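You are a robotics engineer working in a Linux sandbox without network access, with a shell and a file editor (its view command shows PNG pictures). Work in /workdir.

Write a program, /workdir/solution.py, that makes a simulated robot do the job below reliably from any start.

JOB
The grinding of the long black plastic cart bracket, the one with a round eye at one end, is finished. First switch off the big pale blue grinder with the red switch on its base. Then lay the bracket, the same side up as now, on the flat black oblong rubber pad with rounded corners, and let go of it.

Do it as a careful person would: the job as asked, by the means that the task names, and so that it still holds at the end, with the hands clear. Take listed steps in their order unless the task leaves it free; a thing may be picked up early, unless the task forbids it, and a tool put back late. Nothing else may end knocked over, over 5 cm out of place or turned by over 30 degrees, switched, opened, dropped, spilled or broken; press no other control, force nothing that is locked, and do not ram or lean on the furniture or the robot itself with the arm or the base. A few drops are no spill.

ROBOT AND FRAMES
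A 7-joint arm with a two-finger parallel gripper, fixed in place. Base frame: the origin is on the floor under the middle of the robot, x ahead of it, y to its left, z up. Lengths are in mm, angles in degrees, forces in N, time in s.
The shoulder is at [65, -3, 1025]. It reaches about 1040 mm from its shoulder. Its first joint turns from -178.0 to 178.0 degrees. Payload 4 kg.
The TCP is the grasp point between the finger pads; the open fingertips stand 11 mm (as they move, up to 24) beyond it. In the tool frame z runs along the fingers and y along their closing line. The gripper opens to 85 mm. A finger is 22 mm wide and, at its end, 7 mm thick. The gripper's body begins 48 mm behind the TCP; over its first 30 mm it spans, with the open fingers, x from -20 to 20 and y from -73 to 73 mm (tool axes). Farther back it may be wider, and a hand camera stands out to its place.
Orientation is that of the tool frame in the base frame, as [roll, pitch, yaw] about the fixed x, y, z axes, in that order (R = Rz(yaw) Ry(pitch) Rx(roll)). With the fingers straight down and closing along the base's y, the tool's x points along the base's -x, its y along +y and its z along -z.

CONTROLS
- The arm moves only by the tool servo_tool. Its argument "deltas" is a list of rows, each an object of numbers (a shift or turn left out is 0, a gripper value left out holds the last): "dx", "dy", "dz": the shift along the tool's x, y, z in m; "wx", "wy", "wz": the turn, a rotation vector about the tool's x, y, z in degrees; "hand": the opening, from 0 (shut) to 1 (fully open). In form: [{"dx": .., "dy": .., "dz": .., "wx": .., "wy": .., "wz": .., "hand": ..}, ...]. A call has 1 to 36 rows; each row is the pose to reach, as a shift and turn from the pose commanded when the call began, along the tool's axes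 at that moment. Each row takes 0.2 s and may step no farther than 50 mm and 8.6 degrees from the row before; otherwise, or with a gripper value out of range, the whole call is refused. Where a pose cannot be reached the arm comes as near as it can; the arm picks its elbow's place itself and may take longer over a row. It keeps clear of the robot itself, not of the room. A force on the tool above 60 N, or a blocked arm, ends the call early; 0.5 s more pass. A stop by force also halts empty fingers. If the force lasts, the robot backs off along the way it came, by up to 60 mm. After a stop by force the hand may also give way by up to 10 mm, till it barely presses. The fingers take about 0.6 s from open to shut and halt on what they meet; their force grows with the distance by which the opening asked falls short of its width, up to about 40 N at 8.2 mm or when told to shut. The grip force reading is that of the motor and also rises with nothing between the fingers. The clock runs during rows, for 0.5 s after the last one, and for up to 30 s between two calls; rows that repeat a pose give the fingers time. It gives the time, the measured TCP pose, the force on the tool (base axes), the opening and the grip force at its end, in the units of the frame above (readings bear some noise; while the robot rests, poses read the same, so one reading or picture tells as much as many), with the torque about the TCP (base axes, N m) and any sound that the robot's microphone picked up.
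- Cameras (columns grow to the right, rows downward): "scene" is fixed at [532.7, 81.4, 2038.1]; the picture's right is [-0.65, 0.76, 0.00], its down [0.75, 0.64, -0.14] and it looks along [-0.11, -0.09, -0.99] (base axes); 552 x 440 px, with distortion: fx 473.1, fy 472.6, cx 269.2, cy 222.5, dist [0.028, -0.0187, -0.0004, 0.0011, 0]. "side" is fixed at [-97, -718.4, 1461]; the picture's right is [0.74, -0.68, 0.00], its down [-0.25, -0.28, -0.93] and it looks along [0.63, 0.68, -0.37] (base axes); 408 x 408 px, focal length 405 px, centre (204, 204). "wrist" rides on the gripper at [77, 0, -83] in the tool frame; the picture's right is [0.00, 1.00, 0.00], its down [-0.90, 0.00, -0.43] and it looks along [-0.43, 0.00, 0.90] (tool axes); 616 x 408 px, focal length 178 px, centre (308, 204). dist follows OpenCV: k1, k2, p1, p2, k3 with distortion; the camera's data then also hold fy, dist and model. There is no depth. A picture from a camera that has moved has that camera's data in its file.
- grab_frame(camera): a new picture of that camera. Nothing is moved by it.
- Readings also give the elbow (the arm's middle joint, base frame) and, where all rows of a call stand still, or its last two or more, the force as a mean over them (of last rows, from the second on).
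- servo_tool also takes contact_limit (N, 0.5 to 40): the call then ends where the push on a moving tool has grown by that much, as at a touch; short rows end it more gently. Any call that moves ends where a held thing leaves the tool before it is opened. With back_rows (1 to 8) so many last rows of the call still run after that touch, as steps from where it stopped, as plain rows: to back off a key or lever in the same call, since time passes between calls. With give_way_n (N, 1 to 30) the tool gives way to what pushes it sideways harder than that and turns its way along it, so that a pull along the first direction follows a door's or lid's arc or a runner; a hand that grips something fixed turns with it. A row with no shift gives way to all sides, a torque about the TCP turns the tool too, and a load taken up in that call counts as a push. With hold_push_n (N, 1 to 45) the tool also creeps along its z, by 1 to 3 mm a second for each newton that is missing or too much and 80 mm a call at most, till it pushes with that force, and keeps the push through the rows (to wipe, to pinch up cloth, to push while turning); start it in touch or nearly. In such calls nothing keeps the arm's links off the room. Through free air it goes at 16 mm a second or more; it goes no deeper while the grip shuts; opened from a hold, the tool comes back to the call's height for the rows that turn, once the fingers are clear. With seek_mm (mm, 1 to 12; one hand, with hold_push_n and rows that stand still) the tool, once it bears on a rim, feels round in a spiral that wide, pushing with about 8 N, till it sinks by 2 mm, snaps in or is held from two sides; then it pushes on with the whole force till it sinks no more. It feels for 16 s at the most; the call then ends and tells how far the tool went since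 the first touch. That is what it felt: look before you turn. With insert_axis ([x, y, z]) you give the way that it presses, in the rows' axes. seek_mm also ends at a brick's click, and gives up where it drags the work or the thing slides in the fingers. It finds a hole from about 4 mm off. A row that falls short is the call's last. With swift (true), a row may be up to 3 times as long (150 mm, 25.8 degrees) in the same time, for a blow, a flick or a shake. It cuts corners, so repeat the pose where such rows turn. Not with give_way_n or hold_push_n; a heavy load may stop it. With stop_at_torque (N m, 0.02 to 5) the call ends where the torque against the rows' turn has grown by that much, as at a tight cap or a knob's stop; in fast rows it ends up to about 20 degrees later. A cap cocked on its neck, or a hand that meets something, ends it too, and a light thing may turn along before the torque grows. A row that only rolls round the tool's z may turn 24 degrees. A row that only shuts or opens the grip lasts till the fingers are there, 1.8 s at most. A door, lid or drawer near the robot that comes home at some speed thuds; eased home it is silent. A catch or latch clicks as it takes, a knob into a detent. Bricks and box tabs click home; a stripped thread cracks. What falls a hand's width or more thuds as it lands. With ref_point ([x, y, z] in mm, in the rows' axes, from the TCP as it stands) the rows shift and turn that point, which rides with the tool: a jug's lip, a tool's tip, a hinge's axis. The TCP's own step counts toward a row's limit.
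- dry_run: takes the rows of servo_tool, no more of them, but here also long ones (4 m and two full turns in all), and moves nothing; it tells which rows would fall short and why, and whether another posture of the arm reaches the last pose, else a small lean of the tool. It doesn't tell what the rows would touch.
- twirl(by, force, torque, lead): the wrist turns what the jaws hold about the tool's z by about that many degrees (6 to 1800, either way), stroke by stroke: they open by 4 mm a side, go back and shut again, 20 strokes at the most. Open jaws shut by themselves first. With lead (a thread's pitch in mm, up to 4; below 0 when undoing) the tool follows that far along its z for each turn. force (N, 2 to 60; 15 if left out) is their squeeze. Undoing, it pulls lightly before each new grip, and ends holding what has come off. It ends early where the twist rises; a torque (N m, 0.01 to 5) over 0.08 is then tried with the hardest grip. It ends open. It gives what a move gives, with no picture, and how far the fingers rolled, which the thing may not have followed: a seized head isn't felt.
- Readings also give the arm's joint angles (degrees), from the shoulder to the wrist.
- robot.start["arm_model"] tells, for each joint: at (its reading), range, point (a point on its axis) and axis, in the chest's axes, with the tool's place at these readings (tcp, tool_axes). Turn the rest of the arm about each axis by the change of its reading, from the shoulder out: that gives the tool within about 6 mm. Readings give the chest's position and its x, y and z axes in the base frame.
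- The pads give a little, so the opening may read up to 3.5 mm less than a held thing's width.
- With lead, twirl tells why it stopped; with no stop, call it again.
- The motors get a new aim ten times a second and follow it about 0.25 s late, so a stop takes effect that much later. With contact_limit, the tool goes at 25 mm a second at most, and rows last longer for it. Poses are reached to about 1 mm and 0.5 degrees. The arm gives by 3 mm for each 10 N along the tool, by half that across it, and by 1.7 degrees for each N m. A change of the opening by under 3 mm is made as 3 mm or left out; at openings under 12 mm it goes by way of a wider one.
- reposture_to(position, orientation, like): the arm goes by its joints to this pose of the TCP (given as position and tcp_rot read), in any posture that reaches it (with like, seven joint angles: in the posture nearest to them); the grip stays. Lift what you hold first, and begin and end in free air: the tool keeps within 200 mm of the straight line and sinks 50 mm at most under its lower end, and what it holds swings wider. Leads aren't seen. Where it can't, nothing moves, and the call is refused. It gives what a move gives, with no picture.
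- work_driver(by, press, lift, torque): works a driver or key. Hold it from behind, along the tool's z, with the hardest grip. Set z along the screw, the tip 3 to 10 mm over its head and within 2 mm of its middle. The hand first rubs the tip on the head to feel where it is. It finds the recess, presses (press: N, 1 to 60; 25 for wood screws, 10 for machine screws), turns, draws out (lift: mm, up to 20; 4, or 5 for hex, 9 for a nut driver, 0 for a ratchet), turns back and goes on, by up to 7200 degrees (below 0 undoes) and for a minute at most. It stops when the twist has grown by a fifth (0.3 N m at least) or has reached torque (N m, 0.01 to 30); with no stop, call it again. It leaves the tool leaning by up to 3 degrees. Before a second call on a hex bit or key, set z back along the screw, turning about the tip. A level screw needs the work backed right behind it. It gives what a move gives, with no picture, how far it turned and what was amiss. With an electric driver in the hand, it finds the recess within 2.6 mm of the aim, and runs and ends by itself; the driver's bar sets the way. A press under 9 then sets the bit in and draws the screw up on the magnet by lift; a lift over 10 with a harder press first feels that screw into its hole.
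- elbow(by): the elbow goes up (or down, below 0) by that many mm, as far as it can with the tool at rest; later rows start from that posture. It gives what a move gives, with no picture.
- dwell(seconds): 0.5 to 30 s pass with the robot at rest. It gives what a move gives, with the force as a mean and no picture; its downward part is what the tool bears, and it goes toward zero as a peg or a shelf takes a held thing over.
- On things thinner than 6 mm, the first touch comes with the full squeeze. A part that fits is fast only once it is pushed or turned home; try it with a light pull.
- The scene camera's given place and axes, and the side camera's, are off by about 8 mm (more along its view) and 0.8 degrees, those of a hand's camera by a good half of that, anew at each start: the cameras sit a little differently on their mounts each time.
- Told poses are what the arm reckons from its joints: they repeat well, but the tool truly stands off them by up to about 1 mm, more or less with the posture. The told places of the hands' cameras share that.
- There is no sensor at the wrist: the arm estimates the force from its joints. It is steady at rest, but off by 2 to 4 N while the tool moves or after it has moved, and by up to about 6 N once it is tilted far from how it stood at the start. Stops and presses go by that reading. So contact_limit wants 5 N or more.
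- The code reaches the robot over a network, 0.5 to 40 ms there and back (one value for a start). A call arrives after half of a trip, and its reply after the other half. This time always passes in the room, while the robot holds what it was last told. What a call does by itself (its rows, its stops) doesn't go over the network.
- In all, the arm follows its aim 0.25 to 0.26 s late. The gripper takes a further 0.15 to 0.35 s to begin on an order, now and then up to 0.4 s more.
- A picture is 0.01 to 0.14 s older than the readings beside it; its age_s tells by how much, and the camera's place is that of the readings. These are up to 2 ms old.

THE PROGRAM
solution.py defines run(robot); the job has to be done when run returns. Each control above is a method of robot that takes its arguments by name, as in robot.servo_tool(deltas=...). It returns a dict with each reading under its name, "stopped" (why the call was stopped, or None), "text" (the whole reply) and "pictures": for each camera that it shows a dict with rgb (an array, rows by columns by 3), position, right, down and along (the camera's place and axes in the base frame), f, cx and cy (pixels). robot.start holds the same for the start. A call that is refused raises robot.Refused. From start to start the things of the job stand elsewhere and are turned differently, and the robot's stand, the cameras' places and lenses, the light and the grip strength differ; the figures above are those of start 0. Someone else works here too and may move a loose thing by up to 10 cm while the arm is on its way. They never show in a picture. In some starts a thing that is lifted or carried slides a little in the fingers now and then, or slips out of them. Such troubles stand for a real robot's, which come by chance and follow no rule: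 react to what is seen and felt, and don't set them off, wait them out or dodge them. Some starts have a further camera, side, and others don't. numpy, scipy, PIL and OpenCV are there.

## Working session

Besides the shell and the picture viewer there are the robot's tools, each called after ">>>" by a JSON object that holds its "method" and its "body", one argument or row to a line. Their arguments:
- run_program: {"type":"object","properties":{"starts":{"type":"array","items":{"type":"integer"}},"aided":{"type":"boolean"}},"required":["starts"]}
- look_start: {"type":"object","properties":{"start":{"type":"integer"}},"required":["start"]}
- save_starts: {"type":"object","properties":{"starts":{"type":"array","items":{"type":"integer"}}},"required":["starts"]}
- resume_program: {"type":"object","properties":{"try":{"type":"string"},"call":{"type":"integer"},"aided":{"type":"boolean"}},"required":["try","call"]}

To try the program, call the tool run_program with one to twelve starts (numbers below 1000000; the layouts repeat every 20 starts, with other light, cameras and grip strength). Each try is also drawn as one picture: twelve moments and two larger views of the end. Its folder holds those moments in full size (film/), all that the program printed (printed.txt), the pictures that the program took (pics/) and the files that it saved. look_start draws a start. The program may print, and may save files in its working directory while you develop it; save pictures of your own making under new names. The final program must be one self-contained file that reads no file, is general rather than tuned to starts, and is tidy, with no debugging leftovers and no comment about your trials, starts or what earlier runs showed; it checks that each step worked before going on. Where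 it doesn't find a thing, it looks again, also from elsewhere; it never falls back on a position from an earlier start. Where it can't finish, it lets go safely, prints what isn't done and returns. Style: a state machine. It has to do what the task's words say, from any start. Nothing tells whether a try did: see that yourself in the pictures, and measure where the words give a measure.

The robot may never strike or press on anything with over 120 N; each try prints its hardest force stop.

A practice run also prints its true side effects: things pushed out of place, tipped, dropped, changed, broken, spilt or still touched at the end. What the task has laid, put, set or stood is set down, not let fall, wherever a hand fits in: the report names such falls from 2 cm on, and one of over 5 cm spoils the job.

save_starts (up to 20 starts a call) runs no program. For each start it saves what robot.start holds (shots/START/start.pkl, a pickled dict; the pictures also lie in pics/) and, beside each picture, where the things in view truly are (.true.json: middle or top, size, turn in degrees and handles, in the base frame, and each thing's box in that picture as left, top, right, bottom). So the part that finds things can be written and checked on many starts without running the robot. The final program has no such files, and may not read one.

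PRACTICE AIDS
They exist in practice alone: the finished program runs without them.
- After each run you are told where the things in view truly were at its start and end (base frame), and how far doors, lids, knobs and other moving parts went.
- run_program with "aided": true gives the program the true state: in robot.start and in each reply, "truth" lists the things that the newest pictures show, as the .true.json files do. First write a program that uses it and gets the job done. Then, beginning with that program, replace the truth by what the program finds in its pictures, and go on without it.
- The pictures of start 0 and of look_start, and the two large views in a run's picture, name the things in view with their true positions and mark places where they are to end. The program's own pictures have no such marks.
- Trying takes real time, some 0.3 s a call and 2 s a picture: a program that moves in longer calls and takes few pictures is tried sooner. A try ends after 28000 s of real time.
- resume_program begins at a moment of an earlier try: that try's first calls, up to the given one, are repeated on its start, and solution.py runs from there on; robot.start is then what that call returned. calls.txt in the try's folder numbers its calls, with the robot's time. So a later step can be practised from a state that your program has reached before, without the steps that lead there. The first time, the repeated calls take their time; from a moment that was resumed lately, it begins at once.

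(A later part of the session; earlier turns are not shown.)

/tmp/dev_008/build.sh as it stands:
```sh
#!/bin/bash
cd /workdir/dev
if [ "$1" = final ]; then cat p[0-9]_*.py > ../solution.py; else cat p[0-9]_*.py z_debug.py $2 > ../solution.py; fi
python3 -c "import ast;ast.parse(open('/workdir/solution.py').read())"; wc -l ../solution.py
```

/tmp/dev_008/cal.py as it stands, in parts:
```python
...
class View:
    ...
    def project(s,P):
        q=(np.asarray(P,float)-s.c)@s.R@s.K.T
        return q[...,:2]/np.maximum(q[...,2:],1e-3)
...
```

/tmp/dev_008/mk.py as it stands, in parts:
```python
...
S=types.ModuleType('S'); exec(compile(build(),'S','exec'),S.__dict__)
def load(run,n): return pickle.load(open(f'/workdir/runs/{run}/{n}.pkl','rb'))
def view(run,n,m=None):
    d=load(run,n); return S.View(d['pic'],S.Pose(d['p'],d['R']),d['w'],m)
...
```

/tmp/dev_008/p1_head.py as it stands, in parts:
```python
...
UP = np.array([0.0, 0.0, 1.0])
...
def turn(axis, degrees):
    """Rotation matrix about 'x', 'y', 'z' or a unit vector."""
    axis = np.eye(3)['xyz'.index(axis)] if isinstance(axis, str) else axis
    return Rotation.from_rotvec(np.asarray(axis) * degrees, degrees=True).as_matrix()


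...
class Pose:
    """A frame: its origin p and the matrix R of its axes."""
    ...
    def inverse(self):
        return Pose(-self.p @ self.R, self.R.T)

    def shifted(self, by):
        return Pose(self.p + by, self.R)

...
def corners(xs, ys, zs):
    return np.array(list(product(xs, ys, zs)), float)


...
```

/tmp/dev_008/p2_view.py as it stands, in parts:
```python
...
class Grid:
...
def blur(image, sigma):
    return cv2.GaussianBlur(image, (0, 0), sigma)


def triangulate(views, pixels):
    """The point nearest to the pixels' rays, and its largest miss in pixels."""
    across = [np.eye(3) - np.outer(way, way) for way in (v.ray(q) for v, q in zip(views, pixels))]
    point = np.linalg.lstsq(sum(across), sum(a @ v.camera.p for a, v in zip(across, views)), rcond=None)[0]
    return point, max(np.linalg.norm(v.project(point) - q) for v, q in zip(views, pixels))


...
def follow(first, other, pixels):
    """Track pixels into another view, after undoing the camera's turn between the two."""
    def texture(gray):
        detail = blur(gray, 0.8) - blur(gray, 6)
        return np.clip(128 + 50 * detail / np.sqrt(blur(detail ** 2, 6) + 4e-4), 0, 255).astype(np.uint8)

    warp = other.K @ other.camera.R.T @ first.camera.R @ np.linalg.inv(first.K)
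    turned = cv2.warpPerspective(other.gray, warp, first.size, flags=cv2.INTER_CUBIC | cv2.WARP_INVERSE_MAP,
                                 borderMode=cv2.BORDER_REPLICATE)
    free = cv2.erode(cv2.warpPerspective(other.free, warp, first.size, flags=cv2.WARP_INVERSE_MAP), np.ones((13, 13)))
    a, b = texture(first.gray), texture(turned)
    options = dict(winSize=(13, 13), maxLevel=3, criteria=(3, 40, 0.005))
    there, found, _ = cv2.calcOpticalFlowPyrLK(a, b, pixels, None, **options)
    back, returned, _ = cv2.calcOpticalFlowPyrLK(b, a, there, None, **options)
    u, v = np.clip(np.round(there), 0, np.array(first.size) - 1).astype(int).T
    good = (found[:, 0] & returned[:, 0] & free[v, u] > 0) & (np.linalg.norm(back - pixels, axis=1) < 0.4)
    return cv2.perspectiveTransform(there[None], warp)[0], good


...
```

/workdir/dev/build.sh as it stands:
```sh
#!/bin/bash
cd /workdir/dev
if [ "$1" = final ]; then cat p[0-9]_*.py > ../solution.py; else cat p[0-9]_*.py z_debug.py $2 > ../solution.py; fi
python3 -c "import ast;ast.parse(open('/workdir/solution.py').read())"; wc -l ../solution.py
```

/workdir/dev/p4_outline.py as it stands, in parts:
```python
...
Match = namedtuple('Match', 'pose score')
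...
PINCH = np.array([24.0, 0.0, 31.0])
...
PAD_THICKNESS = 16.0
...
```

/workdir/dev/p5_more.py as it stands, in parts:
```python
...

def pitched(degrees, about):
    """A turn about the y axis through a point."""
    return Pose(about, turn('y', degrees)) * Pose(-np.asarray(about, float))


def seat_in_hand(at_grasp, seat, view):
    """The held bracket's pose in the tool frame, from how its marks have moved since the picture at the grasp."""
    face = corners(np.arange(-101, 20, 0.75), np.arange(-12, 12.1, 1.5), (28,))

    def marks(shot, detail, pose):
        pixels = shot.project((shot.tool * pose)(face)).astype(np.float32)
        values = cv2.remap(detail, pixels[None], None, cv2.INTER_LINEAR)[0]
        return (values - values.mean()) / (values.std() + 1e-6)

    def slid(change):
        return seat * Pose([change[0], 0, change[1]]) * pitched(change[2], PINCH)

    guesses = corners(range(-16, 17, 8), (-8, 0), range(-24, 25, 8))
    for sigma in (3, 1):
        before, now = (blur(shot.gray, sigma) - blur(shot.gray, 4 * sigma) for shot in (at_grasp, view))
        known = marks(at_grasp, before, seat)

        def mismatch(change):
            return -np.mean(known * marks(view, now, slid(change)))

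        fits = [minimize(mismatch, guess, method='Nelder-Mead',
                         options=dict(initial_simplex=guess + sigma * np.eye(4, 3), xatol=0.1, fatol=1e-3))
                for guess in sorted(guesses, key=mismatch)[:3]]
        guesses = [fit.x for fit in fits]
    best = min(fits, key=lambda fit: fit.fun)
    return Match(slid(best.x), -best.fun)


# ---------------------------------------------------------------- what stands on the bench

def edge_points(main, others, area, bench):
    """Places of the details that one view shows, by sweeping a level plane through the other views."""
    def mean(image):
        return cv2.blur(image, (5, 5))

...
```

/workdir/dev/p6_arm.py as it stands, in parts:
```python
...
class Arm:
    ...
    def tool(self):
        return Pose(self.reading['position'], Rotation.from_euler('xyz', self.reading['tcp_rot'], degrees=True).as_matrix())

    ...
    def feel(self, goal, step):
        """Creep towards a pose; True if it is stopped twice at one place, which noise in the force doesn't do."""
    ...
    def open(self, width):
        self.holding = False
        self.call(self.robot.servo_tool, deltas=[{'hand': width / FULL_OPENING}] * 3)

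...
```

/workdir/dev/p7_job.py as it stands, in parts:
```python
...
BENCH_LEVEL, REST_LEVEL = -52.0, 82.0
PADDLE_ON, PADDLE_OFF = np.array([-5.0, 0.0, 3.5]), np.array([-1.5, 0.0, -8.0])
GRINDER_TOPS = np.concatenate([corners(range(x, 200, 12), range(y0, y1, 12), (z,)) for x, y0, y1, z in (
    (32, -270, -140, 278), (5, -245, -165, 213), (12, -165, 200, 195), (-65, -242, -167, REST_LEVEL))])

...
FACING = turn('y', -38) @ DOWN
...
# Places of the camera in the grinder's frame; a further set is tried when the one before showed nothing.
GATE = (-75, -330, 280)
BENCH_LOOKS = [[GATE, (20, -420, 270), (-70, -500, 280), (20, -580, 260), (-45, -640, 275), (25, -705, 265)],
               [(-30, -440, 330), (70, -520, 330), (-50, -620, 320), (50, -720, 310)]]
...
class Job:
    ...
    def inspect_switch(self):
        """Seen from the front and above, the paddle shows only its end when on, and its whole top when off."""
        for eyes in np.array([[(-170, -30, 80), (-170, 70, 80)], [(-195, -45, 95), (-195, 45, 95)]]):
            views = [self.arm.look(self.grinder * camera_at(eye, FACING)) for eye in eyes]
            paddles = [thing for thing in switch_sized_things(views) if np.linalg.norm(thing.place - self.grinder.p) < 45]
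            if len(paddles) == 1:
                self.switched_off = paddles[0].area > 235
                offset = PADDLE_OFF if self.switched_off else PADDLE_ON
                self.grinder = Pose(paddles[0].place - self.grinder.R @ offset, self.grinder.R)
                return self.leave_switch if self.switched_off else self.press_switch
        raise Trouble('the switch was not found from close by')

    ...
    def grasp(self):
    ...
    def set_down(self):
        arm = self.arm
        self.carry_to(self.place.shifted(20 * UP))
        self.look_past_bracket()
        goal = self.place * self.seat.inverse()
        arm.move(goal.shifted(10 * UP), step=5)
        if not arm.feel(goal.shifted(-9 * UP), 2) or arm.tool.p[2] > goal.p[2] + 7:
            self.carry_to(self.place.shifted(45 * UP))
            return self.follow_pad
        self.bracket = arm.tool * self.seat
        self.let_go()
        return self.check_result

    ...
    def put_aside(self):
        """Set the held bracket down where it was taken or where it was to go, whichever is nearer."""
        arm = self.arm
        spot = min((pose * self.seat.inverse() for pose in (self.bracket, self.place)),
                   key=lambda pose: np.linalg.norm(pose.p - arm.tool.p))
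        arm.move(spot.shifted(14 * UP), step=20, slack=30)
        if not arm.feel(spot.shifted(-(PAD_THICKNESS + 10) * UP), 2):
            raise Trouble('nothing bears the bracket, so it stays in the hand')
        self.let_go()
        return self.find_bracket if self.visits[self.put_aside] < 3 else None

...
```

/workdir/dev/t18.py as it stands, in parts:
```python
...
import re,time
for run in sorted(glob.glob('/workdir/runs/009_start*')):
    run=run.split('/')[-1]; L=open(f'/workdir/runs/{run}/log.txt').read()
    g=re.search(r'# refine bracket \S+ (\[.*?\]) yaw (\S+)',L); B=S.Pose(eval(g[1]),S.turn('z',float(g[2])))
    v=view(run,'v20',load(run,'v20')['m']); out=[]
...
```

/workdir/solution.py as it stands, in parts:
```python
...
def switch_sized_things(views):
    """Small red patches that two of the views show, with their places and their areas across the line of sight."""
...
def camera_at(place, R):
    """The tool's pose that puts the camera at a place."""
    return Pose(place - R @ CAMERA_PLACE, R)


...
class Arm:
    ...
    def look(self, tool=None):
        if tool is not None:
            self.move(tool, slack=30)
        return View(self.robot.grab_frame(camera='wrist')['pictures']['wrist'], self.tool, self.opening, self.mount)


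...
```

View /workdir/pics/b.png

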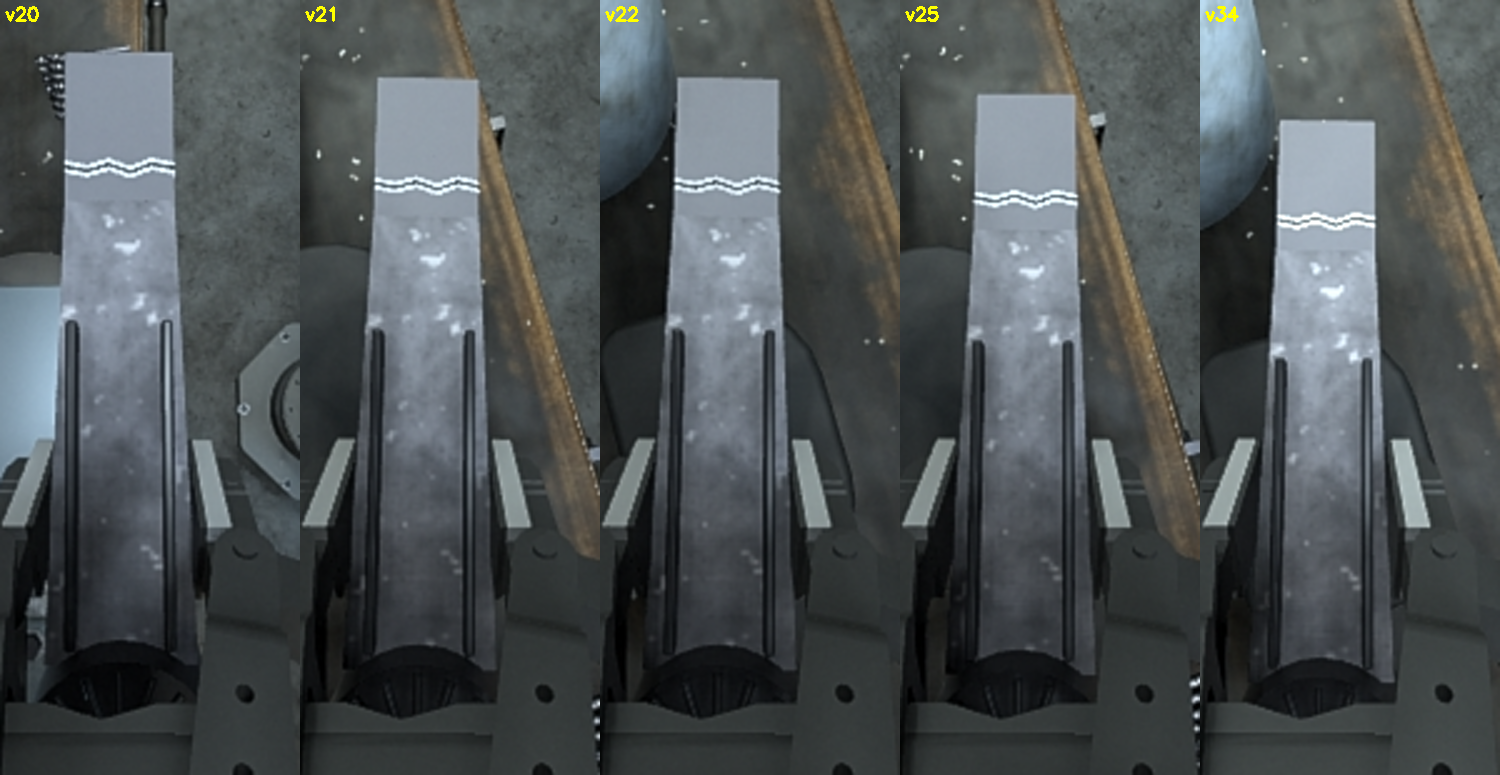

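```bash
cd /workdir/dev; cat > st.py <<'E'
import re,glob,sys,numpy as np
for run in sorted(sum([glob.glob(f'/workdir/runs/{p}_start*') for p in sys.argv[1:]],[])):
    L=open(run+'/log.txt').read(); z=lambda s:eval(s)[2]
    gz=z(re.findall(r'# grinder (\[.*?\])',L)[-1]); pz=z(re.search(r'# locate pad \S+ (\[.*?\])',L)[1]); bz=z(re.search(r'# refine bracket \S+ (\[.*?\])',L)[1])
    tg=z([l for l in L[:L.index('# STATE lift')].split('\n') if l[:1].isdigit()][-1].split(' ',1)[1].split(']')[0]+']')
    sd=L[L.rindex('# STATE set_down'):]; seat=re.search(r'seat_in_hand (\S+) (\[.*?\]).*tilt (\S+)',sd)
    rows=[l for l in sd.split('\n') if l[:1].isdigit()]; Z=[z(re.search(r'\[.*?\]',l)[0]) for l in rows]
    stops=re.findall(r'stopped in row (\d+)[^\n]*',sd); gf=re.search(r'\] (\S+) (\S+) \[',rows[0])[2]
    print('%-16s grinder %+.1f pad %+.1f bracket %+.1f grasp@%.1f | slide %s %s tilt %s grip %s | stop-goal %+.1f  vs levels %+.1f rows %s'%(run.split('/')[-1][:16],gz-952,pz-916,bz-1034,tg-1034,seat[1],seat[2],seat[3],gf,Z[3]-(Z[1]-10),Z[3]-(tg-118-z(seat[2])),stops))
E
python3 st.py 008 009 014
```

```text
008_start11      grinder -0.8 pad -3.0 bracket -1.5 grasp@29.5 | slide 0.77 [2.1, -0.0, -7.8] tilt 2.1 grip 26.0 | stop-goal -1.5  vs levels -3.7 rows ['10', '4']
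008_start12      grinder -0.5 pad -1.4 bracket -0.9 grasp@30.1 | slide 0.93 [0.0, 0.0, -0.2] tilt 0.2 grip 39.2 | stop-goal -0.1  vs levels -0.2 rows ['10', '5']
008_start13      grinder -0.2 pad -0.9 bracket -1.3 grasp@29.9 | slide 0.93 [0.3, -0.0, 1.6] tilt 0.5 grip 20.8 | stop-goal +2.2  vs levels +1.8 rows ['9', '5']
008_start14      grinder -0.4 pad -5.0 bracket -3.9 grasp@26.6 | slide 0.92 [0.3, -0.0, 1.4] tilt 0.4 grip 30.0 | stop-goal +3.3  vs levels +1.2 rows ['9', '5']
008_start15      grinder -0.1 pad -1.8 bracket -1.7 grasp@30.0 | slide 0.91 [0.3, -0.0, 1.8] tilt 0.7 grip 41.9 | stop-goal +2.5  vs levels +2.4 rows ['9', '5']
008_start16      grinder -0.1 pad -1.7 bracket -2.7 grasp@28.4 | slide 0.89 [2.0, 0.0, -0.1] tilt 1.7 grip 41.7 | stop-goal -0.4  vs levels +1.2 rows ['10', '5']
009_start25      grinder -0.3 pad -2.3 bracket -0.3 grasp@30.8 | slide 0.89 [0.5, 0.0, 2.9] tilt 1.2 grip 26.9 | stop-goal +4.8  vs levels +2.7 rows ['8', '6']
009_start28      grinder -0.1 pad -1.7 bracket -0.9 grasp@30.7 | slide 0.90 [2.0, 0.0, 2.3] tilt 3.0 grip 30.2 | stop-goal +6.6  vs levels +4.7 rows ['7', '5']
009_start29      grinder -0.2 pad -2.2 bracket -1.3 grasp@29.7 | slide 0.87 [12.1, -0.0, -6.4] tilt 6.2 grip 36.5 | stop-goal +3.7  vs levels +3.2 rows ['8', '6']
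009_start31      grinder -1.2 pad -3.5 bracket -1.6 grasp@29.7 | slide 0.89 [2.9, -0.0, -1.3] tilt 1.9 grip 34.4 | stop-goal +2.8  vs levels +0.8 rows ['8', '5']
009_start35      grinder +0.1 pad -0.9 bracket +0.2 grasp@32.1 | slide 0.94 [0.2, 0.0, 1.2] tilt 0.4 grip 36.8 | stop-goal +2.8  vs levels +1.2 rows ['8', '6']
009_start37      grinder -1.0 pad -1.8 bracket +0.0 grasp@30.7 | slide 0.96 [0.2, 0.0, 1.2] tilt 0.5 grip 42.4 | stop-goal +4.1  vs levels +1.6 rows ['8', '5']
009_start38      grinder -0.3 pad -3.4 bracket -1.3 grasp@29.4 | slide 0.84 [4.0, -0.0, -2.3] tilt 5.5 grip 19.6 | stop-goal +5.7  vs levels +3.9 rows ['7', '6']
009_start39      grinder -0.7 pad -4.0 bracket -2.2 grasp@28.5 | slide 0.95 [0.2, -0.0, 1.1] tilt 0.3 grip 20.5 | stop-goal +3.2  vs levels +1.0 rows ['8', '4']
014_start1040    grinder -1.4 pad -3.4 bracket -2.4 grasp@29.1 | slide 0.83 [0.8, 0.0, 4.8] tilt 1.6 grip 25.9 | stop-goal +6.2  vs levels +4.8 rows ['7', '6']
014_start123452  grinder -0.7 pad -3.5 bracket -1.7 grasp@29.0 | slide 0.95 [0.4, -0.0, 2.1] tilt 0.7 grip 29.1 | stop-goal +4.1  vs levels +2.6 rows ['8', '6']
014_start2201    grinder +1.7 pad -0.4 bracket -0.4 grasp@29.4 | slide 0.92 [0.4, 0.0, 2.5] tilt 1.0 grip 31.4 | stop-goal +3.6  vs levels +3.0 rows ['7', '5']
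014_start250013  grinder -0.3 pad -1.9 bracket -1.0 grasp@30.8 | slide 0.92 [0.3, 0.0, 1.6] tilt 0.6 grip 41.6 | stop-goal +3.6  vs levels +1.6 rows ['7', '5']
014_start30362   grinder -0.6 pad -1.7 bracket -0.7 grasp@31.1 | slide 0.94 [0.4, 0.0, 1.7] tilt 0.7 grip 25.3 | stop-goal +2.0  vs levels +1.5 rows ['8', '5']
014_start4483    grinder +0.4 pad -2.4 bracket -1.7 grasp@30.4 | slide 0.87 [4.1, -0.0, -1.9] tilt 5.3 grip 26.4 | stop-goal +4.9  vs levels +2.9 rows ['8', '5']
014_start55504   grinder -0.3 pad -3.4 bracket -1.5 grasp@29.5 | slide 0.96 [0.3, 0.0, 1.6] tilt 0.5 grip 29.5 | stop-goal +4.2  vs levels +1.3 rows ['7', '5']
014_start600074  grinder -0.8 pad -2.3 bracket -0.6 grasp@30.4 | slide 0.92 [0.3, 0.0, 0.5] tilt 0.0 grip 36.4 | stop-goal +2.0  vs levels +0.3 rows ['9', '5']
014_start646     grinder -0.5 pad -3.8 bracket -3.2 grasp@28.1 | slide 0.71 [7.9, -0.0, -10.7] tilt 2.8 grip 25.7 | stop-goal -1.9  vs levels -1.3 rows ['10', '4']
014_start77727   grinder -1.6 pad -3.1 bracket -1.5 grasp@30.2 | slide 0.95 [0.3, 0.0, 0.7] tilt 0.0 grip 24.0 | stop-goal +1.7  vs levels +0.4 rows ['9', '6']
014_start8890    grinder -0.7 pad -4.3 bracket -4.7 grasp@26.2 | slide 0.91 [0.2, -0.0, 0.5] tilt 0.1 grip 20.0 | stop-goal +0.4  vs levels +0.4 rows ['9', '5']
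014_start987656  grinder -1.3 pad -4.0 bracket -2.5 grasp@29.4 | slide 0.92 [0.3, 0.0, 1.8] tilt 0.7 grip 28.3 | stop-goal +4.2  vs levels +1.7 rows ['8', '6']
```

```bash
cd /workdir/dev; python3 - <<'E'
s=open('p5_more.py').read()
a=s.index('def pitched('); b=s.index('# ---------------------------------------------------------------- what stands')
s=s[:a]+'''def seat_in_hand(at_grasp, seat, view):
    """The held bracket's pose in the tool frame, from how its marks have moved since the picture at the grasp."""
    face = corners(np.arange(-101, 20, 0.75), np.arange(-12, 12.1, 1.5), (28,))

    def marks(shot, detail, pose):
        pixels = shot.project((shot.tool * pose)(face)).astype(np.float32)
        values = cv2.remap(detail, pixels[None], None, cv2.INTER_LINEAR)[0]
        return (values - values.mean()) / (values.std() + 1e-6)

    def slid(change):
        x, y, z, pitch, yaw = change
        return seat * Pose(PINCH + (x, y, z), turn('y', pitch) @ turn('z', yaw)) * Pose(-PINCH)

    guesses = np.array(list(product(range(-16, 17, 8), (0,), (-10, 0), range(-24, 25, 8), (0,))), float)
    first_steps = np.vstack([np.zeros(5), np.diag([1, 0.5, 1, 1, 0.3])])
    for sigma in (3, 1):
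        before, now = (blur(shot.gray, sigma) - blur(shot.gray, 4 * sigma) for shot in (at_grasp, view))
        known = marks(at_grasp, before, seat)

        def mismatch(change):
            return -np.mean(known * marks(view, now, slid(change)))

        fits = [minimize(mismatch, guess, method='Nelder-Mead',
                         options=dict(initial_simplex=guess + sigma * first_steps, xatol=0.1, fatol=1e-3))
                for guess in sorted(guesses, key=mismatch)[:3]]
        guesses = [fit.x for fit in fits]
    best = min(fits, key=lambda fit: fit.fun)
    return Match(slid(best.x), -best.fun)


'''+s[b:]
open('p5_more.py','w').write(s)
E
cat > t19.py <<'E'
from mk import *
import re,time
from scipy.spatial.transform import Rotation
E=[]
for run in sorted(glob.glob('/workdir/runs/009_start*')+glob.glob('/workdir/runs/014_start*')):
    run=run.split('/')[-1]; L=open(f'/workdir/runs/{run}/log.txt').read()
    g=re.search(r'# refine bracket \S+ (\[.*?\]) yaw (\S+)',L); B=S.Pose(eval(g[1]),S.turn('z',float(g[2])))
    sd=L[L.rindex('# STATE set_down'):]; n='v%02d'%int(re.search(r'# view (\d+)',sd)[1]); old=re.search(r'seat_in_hand (\S+) (\[.*?\]).*tilt (\S+)',sd)
    Z=[eval(re.search(r'\[.*?\]',l)[0])[2] for l in sd.split('\n') if l[:1].isdigit()]
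    a,b=[view(run,k,load(run,k)['m']) for k in ('v20',n)]; seat=a.tool.inverse()*B
    t=time.process_time(); m=S.seat_in_hand(a,seat,b); t=time.process_time()-t
    d=S.Pose(-S.PINCH)*seat.inverse()*m.pose*S.Pose(S.PINCH); e=Z[3]-(a.tool.p[2]-118-d.p[2]); E.append(e)
    print(run[4:],'old',old[1],old[2],old[3],'| new %.2f'%m.score,d.p.round(1),Rotation.from_matrix(d.R).as_rotvec(degrees=True).round(1),'err %.1f t %.2f'%(e,t))
print(np.mean(E),np.std(E))
E
python3 t19.py
```

```text
start25 old 0.89 [0.5, 0.0, 2.9] 1.2 | new 0.88 [0.8 0.6 5.2] [-0.  -2.1  0.5] err 5.0 t 0.36
start28 old 0.90 [2.0, 0.0, 2.3] 3.0 | new 0.93 [ 1.9 -0.1  1.2] [ 0.  -2.6 -0.5] err 3.6 t 0.36
start29 old 0.87 [12.1, -0.0, -6.4] 6.2 | new 0.87 [12.2 -0.2 -5.8] [ 0.  -6.4 -0.1] err 3.8 t 0.30
start31 old 0.89 [2.9, -0.0, -1.3] 1.9 | new 0.89 [ 2.9 -0.1 -0.3] [ 0.  -2.4 -0.1] err 1.8 t 0.30
start35 old 0.94 [0.2, 0.0, 1.2] 0.4 | new 0.94 [0.1 0.1 1.1] [-0.  -0.4  0. ] err 1.1 t 0.36
start37 old 0.96 [0.2, 0.0, 1.2] 0.5 | new 0.96 [ 0.1 -0.1  2.6] [-0.  -1.4  0.1] err 3.0 t 0.29
start38 old 0.84 [4.0, -0.0, -2.3] 5.5 | new 0.90 [4.  0.4 0.2] [ 0.  -6.8 -0.2] err 6.4 t 0.39
start39 old 0.95 [0.2, -0.0, 1.1] 0.3 | new 0.95 [ 0.3 -0.1  1.8] [ 0.  -0.6 -0.1] err 1.7 t 0.30
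start1040 old 0.83 [0.8, 0.0, 4.8] 1.6 | new 0.86 [ 0.7 -0.   3.6] [-0.  -1.1  0. ] err 3.6 t 0.32
start123452 old 0.95 [0.4, -0.0, 2.1] 0.7 | new 0.94 [ 0.5 -0.1  2.3] [ 0.  -0.7 -0. ] err 2.8 t 0.38
start2201 old 0.92 [0.4, 0.0, 2.5] 1.0 | new 0.93 [ 0.2 -0.1  0.6] [ 0.  -0.1 -0.2] err 1.1 t 0.30
start250013 old 0.92 [0.3, 0.0, 1.6] 0.6 | new 0.93 [0.5 0.1 3.5] [-0.  -1.6  0.1] err 3.5 t 0.31
start30362 old 0.94 [0.4, 0.0, 1.7] 0.7 | new 0.95 [ 0.4 -0.2  2.9] [ 0.  -1.3 -0.2] err 2.7 t 0.36
start4483 old 0.87 [4.1, -0.0, -1.9] 5.3 | new 0.86 [ 4.  -0.   0.8] [ 0.  -6.2 -0.2] err 5.6 t 0.37
start55504 old 0.96 [0.3, 0.0, 1.6] 0.5 | new 0.97 [ 0.4 -0.1  2.6] [ 0.  -1.1 -0.1] err 2.3 t 0.28
start600074 old 0.92 [0.3, 0.0, 0.5] 0.0 | new 0.93 [ 0.4 -0.1  3.4] [ 0.  -1.6 -0.1] err 3.2 t 0.35
start646 old 0.71 [7.9, -0.0, -10.7] 2.8 | new 0.94 [ 8.1  0.1 -6.5] [ 0.  -4.5 -0.8] err 2.9 t 0.42
start77727 old 0.95 [0.3, 0.0, 0.7] 0.0 | new 0.97 [ 0.  -0.1 -0.1] [-0.   0.2 -0. ] err -0.4 t 0.32
start8890 old 0.91 [0.2, -0.0, 0.5] 0.1 | new 0.94 [ 0.2 -0.1 -0.1] [-0.   0.3 -0.1] err -0.2 t 0.27
start987656 old 0.92 [0.3, 0.0, 1.8] 0.7 | new 0.92 [ 0.1 -0.1 -0.2] [-0.   0.2 -0.1] err -0.3 t 0.35
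2.654569275113681 1.812704916537713
```

```bash
cd /workdir/dev; cat > t20.py <<'E'
from mk import *
import re,time
from scipy.spatial.transform import Rotation
src=open('p5_more.py').read(); src=src[src.index('def seat_in_hand'):src.index('# ---------------------------------------------------------------- what stands')]
D=[]
for run in sorted(glob.glob('/workdir/runs/009_start*')+glob.glob('/workdir/runs/014_start*')):
    run=run.split('/')[-1]; L=open(f'/workdir/runs/{run}/log.txt').read()
    g=re.search(r'# refine bracket \S+ (\[.*?\]) yaw (\S+)',L); B=S.Pose(eval(g[1]),S.turn('z',float(g[2])))
    sd=L[L.rindex('# STATE set_down'):]; n='v%02d'%int(re.search(r'# view (\d+)',sd)[1])
    Z=[eval(re.search(r'\[.*?\]',l)[0])[2] for l in sd.split('\n') if l[:1].isdigit()]
    a,b=[view(run,k,load(run,k)['m']) for k in ('v20',n)]; D.append((a,b,a.tool.inverse()*B,Z[3]))
def test(name,*subs):
    s=src
    for x,y in subs: assert x in s,x; s=s.replace(x,y)
    ns=dict(S.__dict__); exec(s,ns); R=[]
    for a,b,seat,z in D:
        m=ns['seat_in_hand'](a,seat,b); d=S.Pose(-S.PINCH)*seat.inverse()*m.pose*S.Pose(S.PINCH)
        R.append((m.score,z-(a.tool.p[2]-118-d.p[2]),Rotation.from_matrix(d.R).as_rotvec(degrees=True)[1]))
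    R=np.array(R); print('%-12s score %.2f min %.2f err %.1f +- %.1f max %.1f pitch'%(name,R[:,0].mean(),R[:,0].min(),R[:,1].mean(),R[:,1].std(),abs(R[:,1]).max()),R[:,2].round(1))
norm=("before, now = (blur(shot.gray, sigma) - blur(shot.gray, 4 * sigma) for shot in (at_grasp, view))","before, now = (blur(shot.gray, sigma) - blur(shot.gray, 4 * sigma) for shot in (at_grasp, view)); before, now = (d/np.sqrt(blur(d*d,6*sigma)+4e-4) for d in (before,now))")
clamp=("return -np.mean(known * marks(view, now, slid(change)))","return 0.02*max(change[2],0)-np.mean(known * marks(view, now, slid(change)))")
tol=("xatol=0.1, fatol=1e-3","xatol=0.03, fatol=1e-4")
long=("np.arange(-101, 20, 0.75)","np.arange(-101, 60, 0.75)")
short=("np.arange(-101, 20, 0.75)","np.arange(-97, 20, 0.75)")
narrow=("np.arange(-12, 12.1, 1.5)","np.arange(-8, 8.1, 1.0)")
test('base'); test('tol',tol); test('norm',norm); test('norm tol',norm,tol); test('clamp',clamp); test('short',short,tol); test('short norm',short,norm,tol); test('short narrow norm',short,narrow,norm,tol);test('long norm',long,norm,tol); test('all',short,norm,clamp,tol)
E
python3 t20.py
```

```text
base         score 0.92 min 0.86 err 2.7 +- 1.8 max 6.4 pitch [-2.1 -2.6 -6.4 -2.4 -0.4 -1.4 -6.8 -0.6 -1.1 -0.7 -0.1 -1.6 -1.3 -6.2 -1.1 -1.6 -4.5  0.2  0.3  0.2]
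tol          score 0.92 min 0.80 err 2.1 +- 2.0 max 5.4 pitch [-2.  -2.5 -6.5 -2.4 -0.4 -0.9 -2.2 -0.6 -1.1 -0.7 -0.1 -1.5 -1.2 -6.1 -1.1 -1.3 -4.3  0.2  0.2  0.1]
norm         score 0.94 min 0.88 err 1.8 +- 0.9 max 3.6 pitch [-0.8 -1.8 -6.3 -2.6 -0.2 -1.  -5.5 -0.6 -0.8 -0.7 -0.5 -1.  -1.1 -4.7 -1.4 -1.  -4.4 -0.1  0.1 -0.3]
norm tol     score 0.94 min 0.88 err 1.8 +- 0.9 max 3.6 pitch [-0.8 -1.9 -6.4 -2.6 -0.2 -0.9 -5.5 -0.8 -0.7 -0.8 -0.4 -0.9 -1.1 -5.  -0.8 -1.  -4.4 -0.  -0.1 -0.3]
clamp        score 0.92 min 0.84 err 1.0 +- 1.9 max 6.1 pitch [-0.  -2.1 -6.5 -2.3  0.1  0.3 -6.7  0.2  0.5  0.5  0.2  0.2  0.2 -5.8  0.3  0.5 -4.5  0.2  0.4  0.1]
short        score 0.92 min 0.78 err 2.1 +- 2.2 max 5.2 pitch [-1.7 -3.1 -6.5 -2.8 -0.8 -1.1 -1.4 -0.8 -1.3 -1.  -0.4 -2.1 -1.3 -5.4 -1.2 -1.6 -4.5  0.5  0.1 -0. ]
short norm   score 0.93 min 0.87 err 2.0 +- 1.1 max 4.2 pitch [-2.3 -2.8 -6.3 -2.7 -0.6 -0.9 -5.5 -0.6 -1.1 -0.8 -0.6 -1.4 -1.1 -4.4 -0.9 -1.2 -4.3  0.2  0.1 -0.3]
short narrow norm score 0.93 min 0.66 err -0.1 +- 1.5 max 5.9 pitch [-0.3 -1.7 -5.5 -2.   0.1 -0.2 -3.9  0.1  0.2 -0.2 -0.2 -0.1  0.2 -4.2 -0.   0.1 -2.9 -0.1  7.4 -0.2]
long norm    score 0.92 min 0.86 err 0.0 +- 0.4 max 0.8 pitch [-0.2 -1.3 -5.  -1.6  0.  -0.  -3.9  0.   0.3  0.2  0.1  0.1 -0.1 -3.4 -0.1  0.2 -3.2  0.1  0.2  0.1]
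all          score 0.93 min 0.87 err 0.7 +- 1.2 max 3.5 pitch [ 0.2 -2.3 -6.3 -2.6  0.1  0.1 -5.5  0.2  0.4  0.2  0.1  0.2  0.  -4.8  0.2  0.1 -4.3  0.3  0.2  0.1]
```

```bash
cd /workdir/dev; python3 - <<'E'
def sub(f,a,b):
    s=open(f).read(); assert s.count(a)==1,(f,a,s.count(a)); open(f,'w').write(s.replace(a,b))
sub('p2_view.py','''def triangulate(''','''def texture(gray, fine, coarse):
    """The detail between two scales, evened out in contrast."""
    detail = blur(gray, fine) - blur(gray, coarse)
    return detail / np.sqrt(blur(detail ** 2, coarse) + 4e-4)


def triangulate(''')
sub('p2_view.py','''    def texture(gray):
        detail = blur(gray, 0.8) - blur(gray, 6)
        return np.clip(128 + 50 * detail / np.sqrt(blur(detail ** 2, 6) + 4e-4), 0, 255).astype(np.uint8)

''','')
sub('p2_view.py','''    a, b = texture(first.gray), texture(turned)
''','''    a, b = (np.clip(128 + 50 * texture(gray, 0.8, 6), 0, 255).astype(np.uint8) for gray in (first.gray, turned))
''')
sub('p5_more.py','np.arange(-101, 20, 0.75)','np.arange(-101, 60, 0.75)')
sub('p5_more.py','(blur(shot.gray, sigma) - blur(shot.gray, 4 * sigma) for shot in (at_grasp, view))','(texture(shot.gray, sigma, 4 * sigma) for shot in (at_grasp, view))')
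sub('p7_job.py','''        if not arm.feel(goal.shifted(-9 * UP), 2) or arm.tool.p[2] > goal.p[2] + 7:
''','''        if not arm.feel(goal.shifted(-20 * UP), 2) or abs(arm.tool.p[2] - goal.p[2]) > PAD_THICKNESS / 2:
''')
sub('p7_job.py','''-(PAD_THICKNESS + 10) * UP), 2)''','''-(PAD_THICKNESS + 20) * UP), 2)''')
E
python3 t19.py | cut -d'|' -f2
cat > t21.py <<'E'
from mk import *
# in-hand match on pictures where the fingers were empty or the light differs
run='010_start12'; a=view(run,'v20',load(run,'v20')['m']); seat=a.tool.inverse()*S.Pose([525.4,20.7,1031.2],S.turn('z',89.9))
print('empty',[round(S.seat_in_hand(a,seat,view(run,'v%02d'%k,load(run,'v20')['m'])).score,2) for k in range(21,27)])
run='014_start646'; a=view(run,'v20',load(run,'v20')['m']); seat=a.tool.inverse()*S.Pose([472.9,21.6,1030.8],S.turn('z',89.6))
for k in range(21,35):
    m=S.seat_in_hand(a,seat,view(run,'v%02d'%k,load(run,'v20')['m'])); d=S.Pose(-S.PINCH)*seat.inverse()*m.pose*S.Pose(S.PINCH); print(k,'%.2f'%m.score,d.p.round(1),'%.1f'%d.tilt,end='; ')
E
python3 t21.py
```

```text
 new 0.89 [-0.  -0.   0.2] [ 0.  -0.2 -0. ] err 0.0 t 0.27
 new 0.93 [ 1.5  0.  -1.5] [ 0.  -1.4 -0.4] err 0.9 t 0.30
 new 0.86 [12.1 -0.2 -9. ] [ 0.  -4.9 -0.3] err 0.6 t 0.51
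 new 0.90 [ 2.6 -0.  -2.5] [-0.  -1.6  0. ] err -0.4 t 0.30
 new 0.94 [-0.  0.  0.] [0. 0. 0.] err 0.0 t 0.21
 new 0.95 [ 0.1 -0.  -0.1] [0.  0.2 0. ] err 0.3 t 0.22
 new 0.89 [ 3.7 -0.1 -6.4] [ 0.  -3.9 -0.7] err -0.2 t 0.38
 new 0.95 [-0.1 -0.   0.2] [-0.  -0.1  0. ] err 0.1 t 0.32
 new 0.89 [ 0.1 -0.   0.1] [-0.   0.2 -0. ] err 0.1 t 0.29
 new 0.92 [ 0.1 -0.1  0.1] [0.  0.2 0. ] err 0.6 t 0.33
 new 0.93 [-0.  -0.   0.1] [ 0.  -0.1 -0.1] err 0.6 t 0.30
 new 0.93 [ 0. -0. -0.] [-0.   0.1 -0.1] err -0.0 t 0.34
 new 0.91 [-0.  -0.1  0.3] [ 0.  -0.2 -0.1] err 0.1 t 0.27
 new 0.86 [ 4.1 -0.1 -5.5] [ 0.  -3.3 -0.2] err -0.7 t 0.37
 new 0.95 [-0.  -0.   0.3] [ 0.  -0.1 -0. ] err -0.0 t 0.32
 new 0.93 [ 0.2  0.2 -0.1] [0.  0.2 0.1] err -0.3 t 0.27
 new 0.94 [ 8.   0.  -9.4] [ 0.  -3.2 -0.8] err 0.0 t 0.31
 new 0.96 [ 0. -0. -0.] [0. 0. 0.] err -0.3 t 0.28
 new 0.92 [ 0.1  0.1 -0.2] [0.  0.3 0. ] err -0.3 t 0.32
 new 0.92 [ 0.1  0.  -0.2] [0.  0.2 0.1] err -0.3 t 0.34
0.034212982740285725 0.3816764419712996
empty [np.float64(0.2), np.float64(0.17), np.float64(0.12), np.float64(0.13), np.float64(0.19), np.float64(0.21)]
21 0.90 [ 1.7  0.1 -2.3] 2.0; 22 0.89 [ 1.6  0.1 -2.2] 2.2; 23 0.90 [ 2.2  0.1 -2.3] 0.5; 24 0.92 [ 2.1  0.1 -2.3] 0.5; 25 0.88 [ 4.   0.2 -4.7] 2.5; 26 0.88 [ 4.   0.2 -4.7] 2.4; 27 0.89 [ 4.2  0.2 -4.9] 1.9; 28 0.91 [ 4.2  0.1 -4.8] 1.9; 29 0.90 [ 4.2  0.2 -4.8] 2.0; 30 0.89 [ 4.2  0.2 -4.8] 2.1; 31 0.89 [ 4.4  0.1 -4.8] 1.2; 32 0.91 [ 4.4  0.1 -4.8] 1.3; 33 0.90 [ 8.1 -0.1 -9.5] 2.9; 34 0.90 [ 8.1 -0.  -9.5] 3.0; 
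```

```bash
cd /workdir/dev; python3 - <<'E'
def sub(f,a,b):
    s=open(f).read(); assert s.count(a)==1,(f,a,s.count(a)); open(f,'w').write(s.replace(a,b))
sub('p7_job.py','''        for eyes in np.array([[(-170, -30, 80), (-170, 70, 80)], [(-195, -45, 95), (-195, 45, 95)]]):
            views = [self.arm.look(self.grinder * camera_at(eye, FACING)) for eye in eyes]
            paddles = [thing for thing in switch_sized_things(views) if np.linalg.norm(thing.place - self.grinder.p) < 45]
            if len(paddles) == 1:
                self.switched_off = paddles[0].area > 235
''','''        for eyes in np.array(SWITCH_LOOKS):
            things = switch_sized_things([self.arm.look(self.grinder * camera_at(eye, FACING)) for eye in eyes])
            paddles = [thing for thing in things if np.linalg.norm(thing.place - self.grinder.p) < 45]
            if len(paddles) == 1:
                self.switched_off = paddles[0].area > PADDLE_OFF_AREA
''')
sub('p7_job.py','''GATE = (-75, -330, 280)
''','''SWITCH_LOOKS = [[(-170, -30, 80), (-170, 70, 80)], [(-195, -45, 95), (-195, 45, 95)], [(-180, 0, 85), (-180, 90, 85)]]
GATE = (-75, -330, 280)
''')
sub('p7_job.py','''np.array([-1.5, 0.0, -8.0])
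''','''np.array([-1.5, 0.0, -8.0])
PADDLE_OFF_AREA = 235.0
''')
E
./build.sh final; awk 'length>120{print FILENAME":"FNR": "length}' p[0-9]_*.py; python3 -m pyflakes ../solution.py 2>&1 | head; awk 'length>120' p[0-9]_*.py
```

```text
965 ../solution.py
p3_switch.py:70: 124
p4_outline.py:20: 121
p4_outline.py:72: 122
p6_arm.py:43: 124
p6_arm.py:88: 124
p7_job.py:191: 123
p7_job.py:326: 122
python3.13: No module named pyflakes
    votes = np.bincount(np.round(np.angle(slope, deg=True) - grinder.yaw + 45).astype(int).ravel() % 90, weight.ravel(), 90)
    return [(middle[0] + radius * c, middle[1] + radius * s, z, c, s, 0) for c, s in zip(np.cos(angles), np.sin(angles))]
        for (u, v), level, way in zip(border + np.round(points[:, :2] / grid.step).astype(int), shape.points[:, 2], bins):
        return Pose(self.reading['position'], Rotation.from_euler('xyz', self.reading['tcp_rot'], degrees=True).as_matrix())
        """Go by the joints, in the free air before the bench, into an upright posture with the last joint off its stops."""
            match = locate(views, BRACKET, area, area[0, 2] + np.array([0, 9, 18]), range(0, 360, 3), (2, 2, 3, 2, 3, 1.5))
        pad = locate(views, PAD, [self.pad.p - 30, self.pad.p + 30], self.pad.p[2:], range(0, 360, 6), (2, 2, 0, 0, 0, 2))
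```

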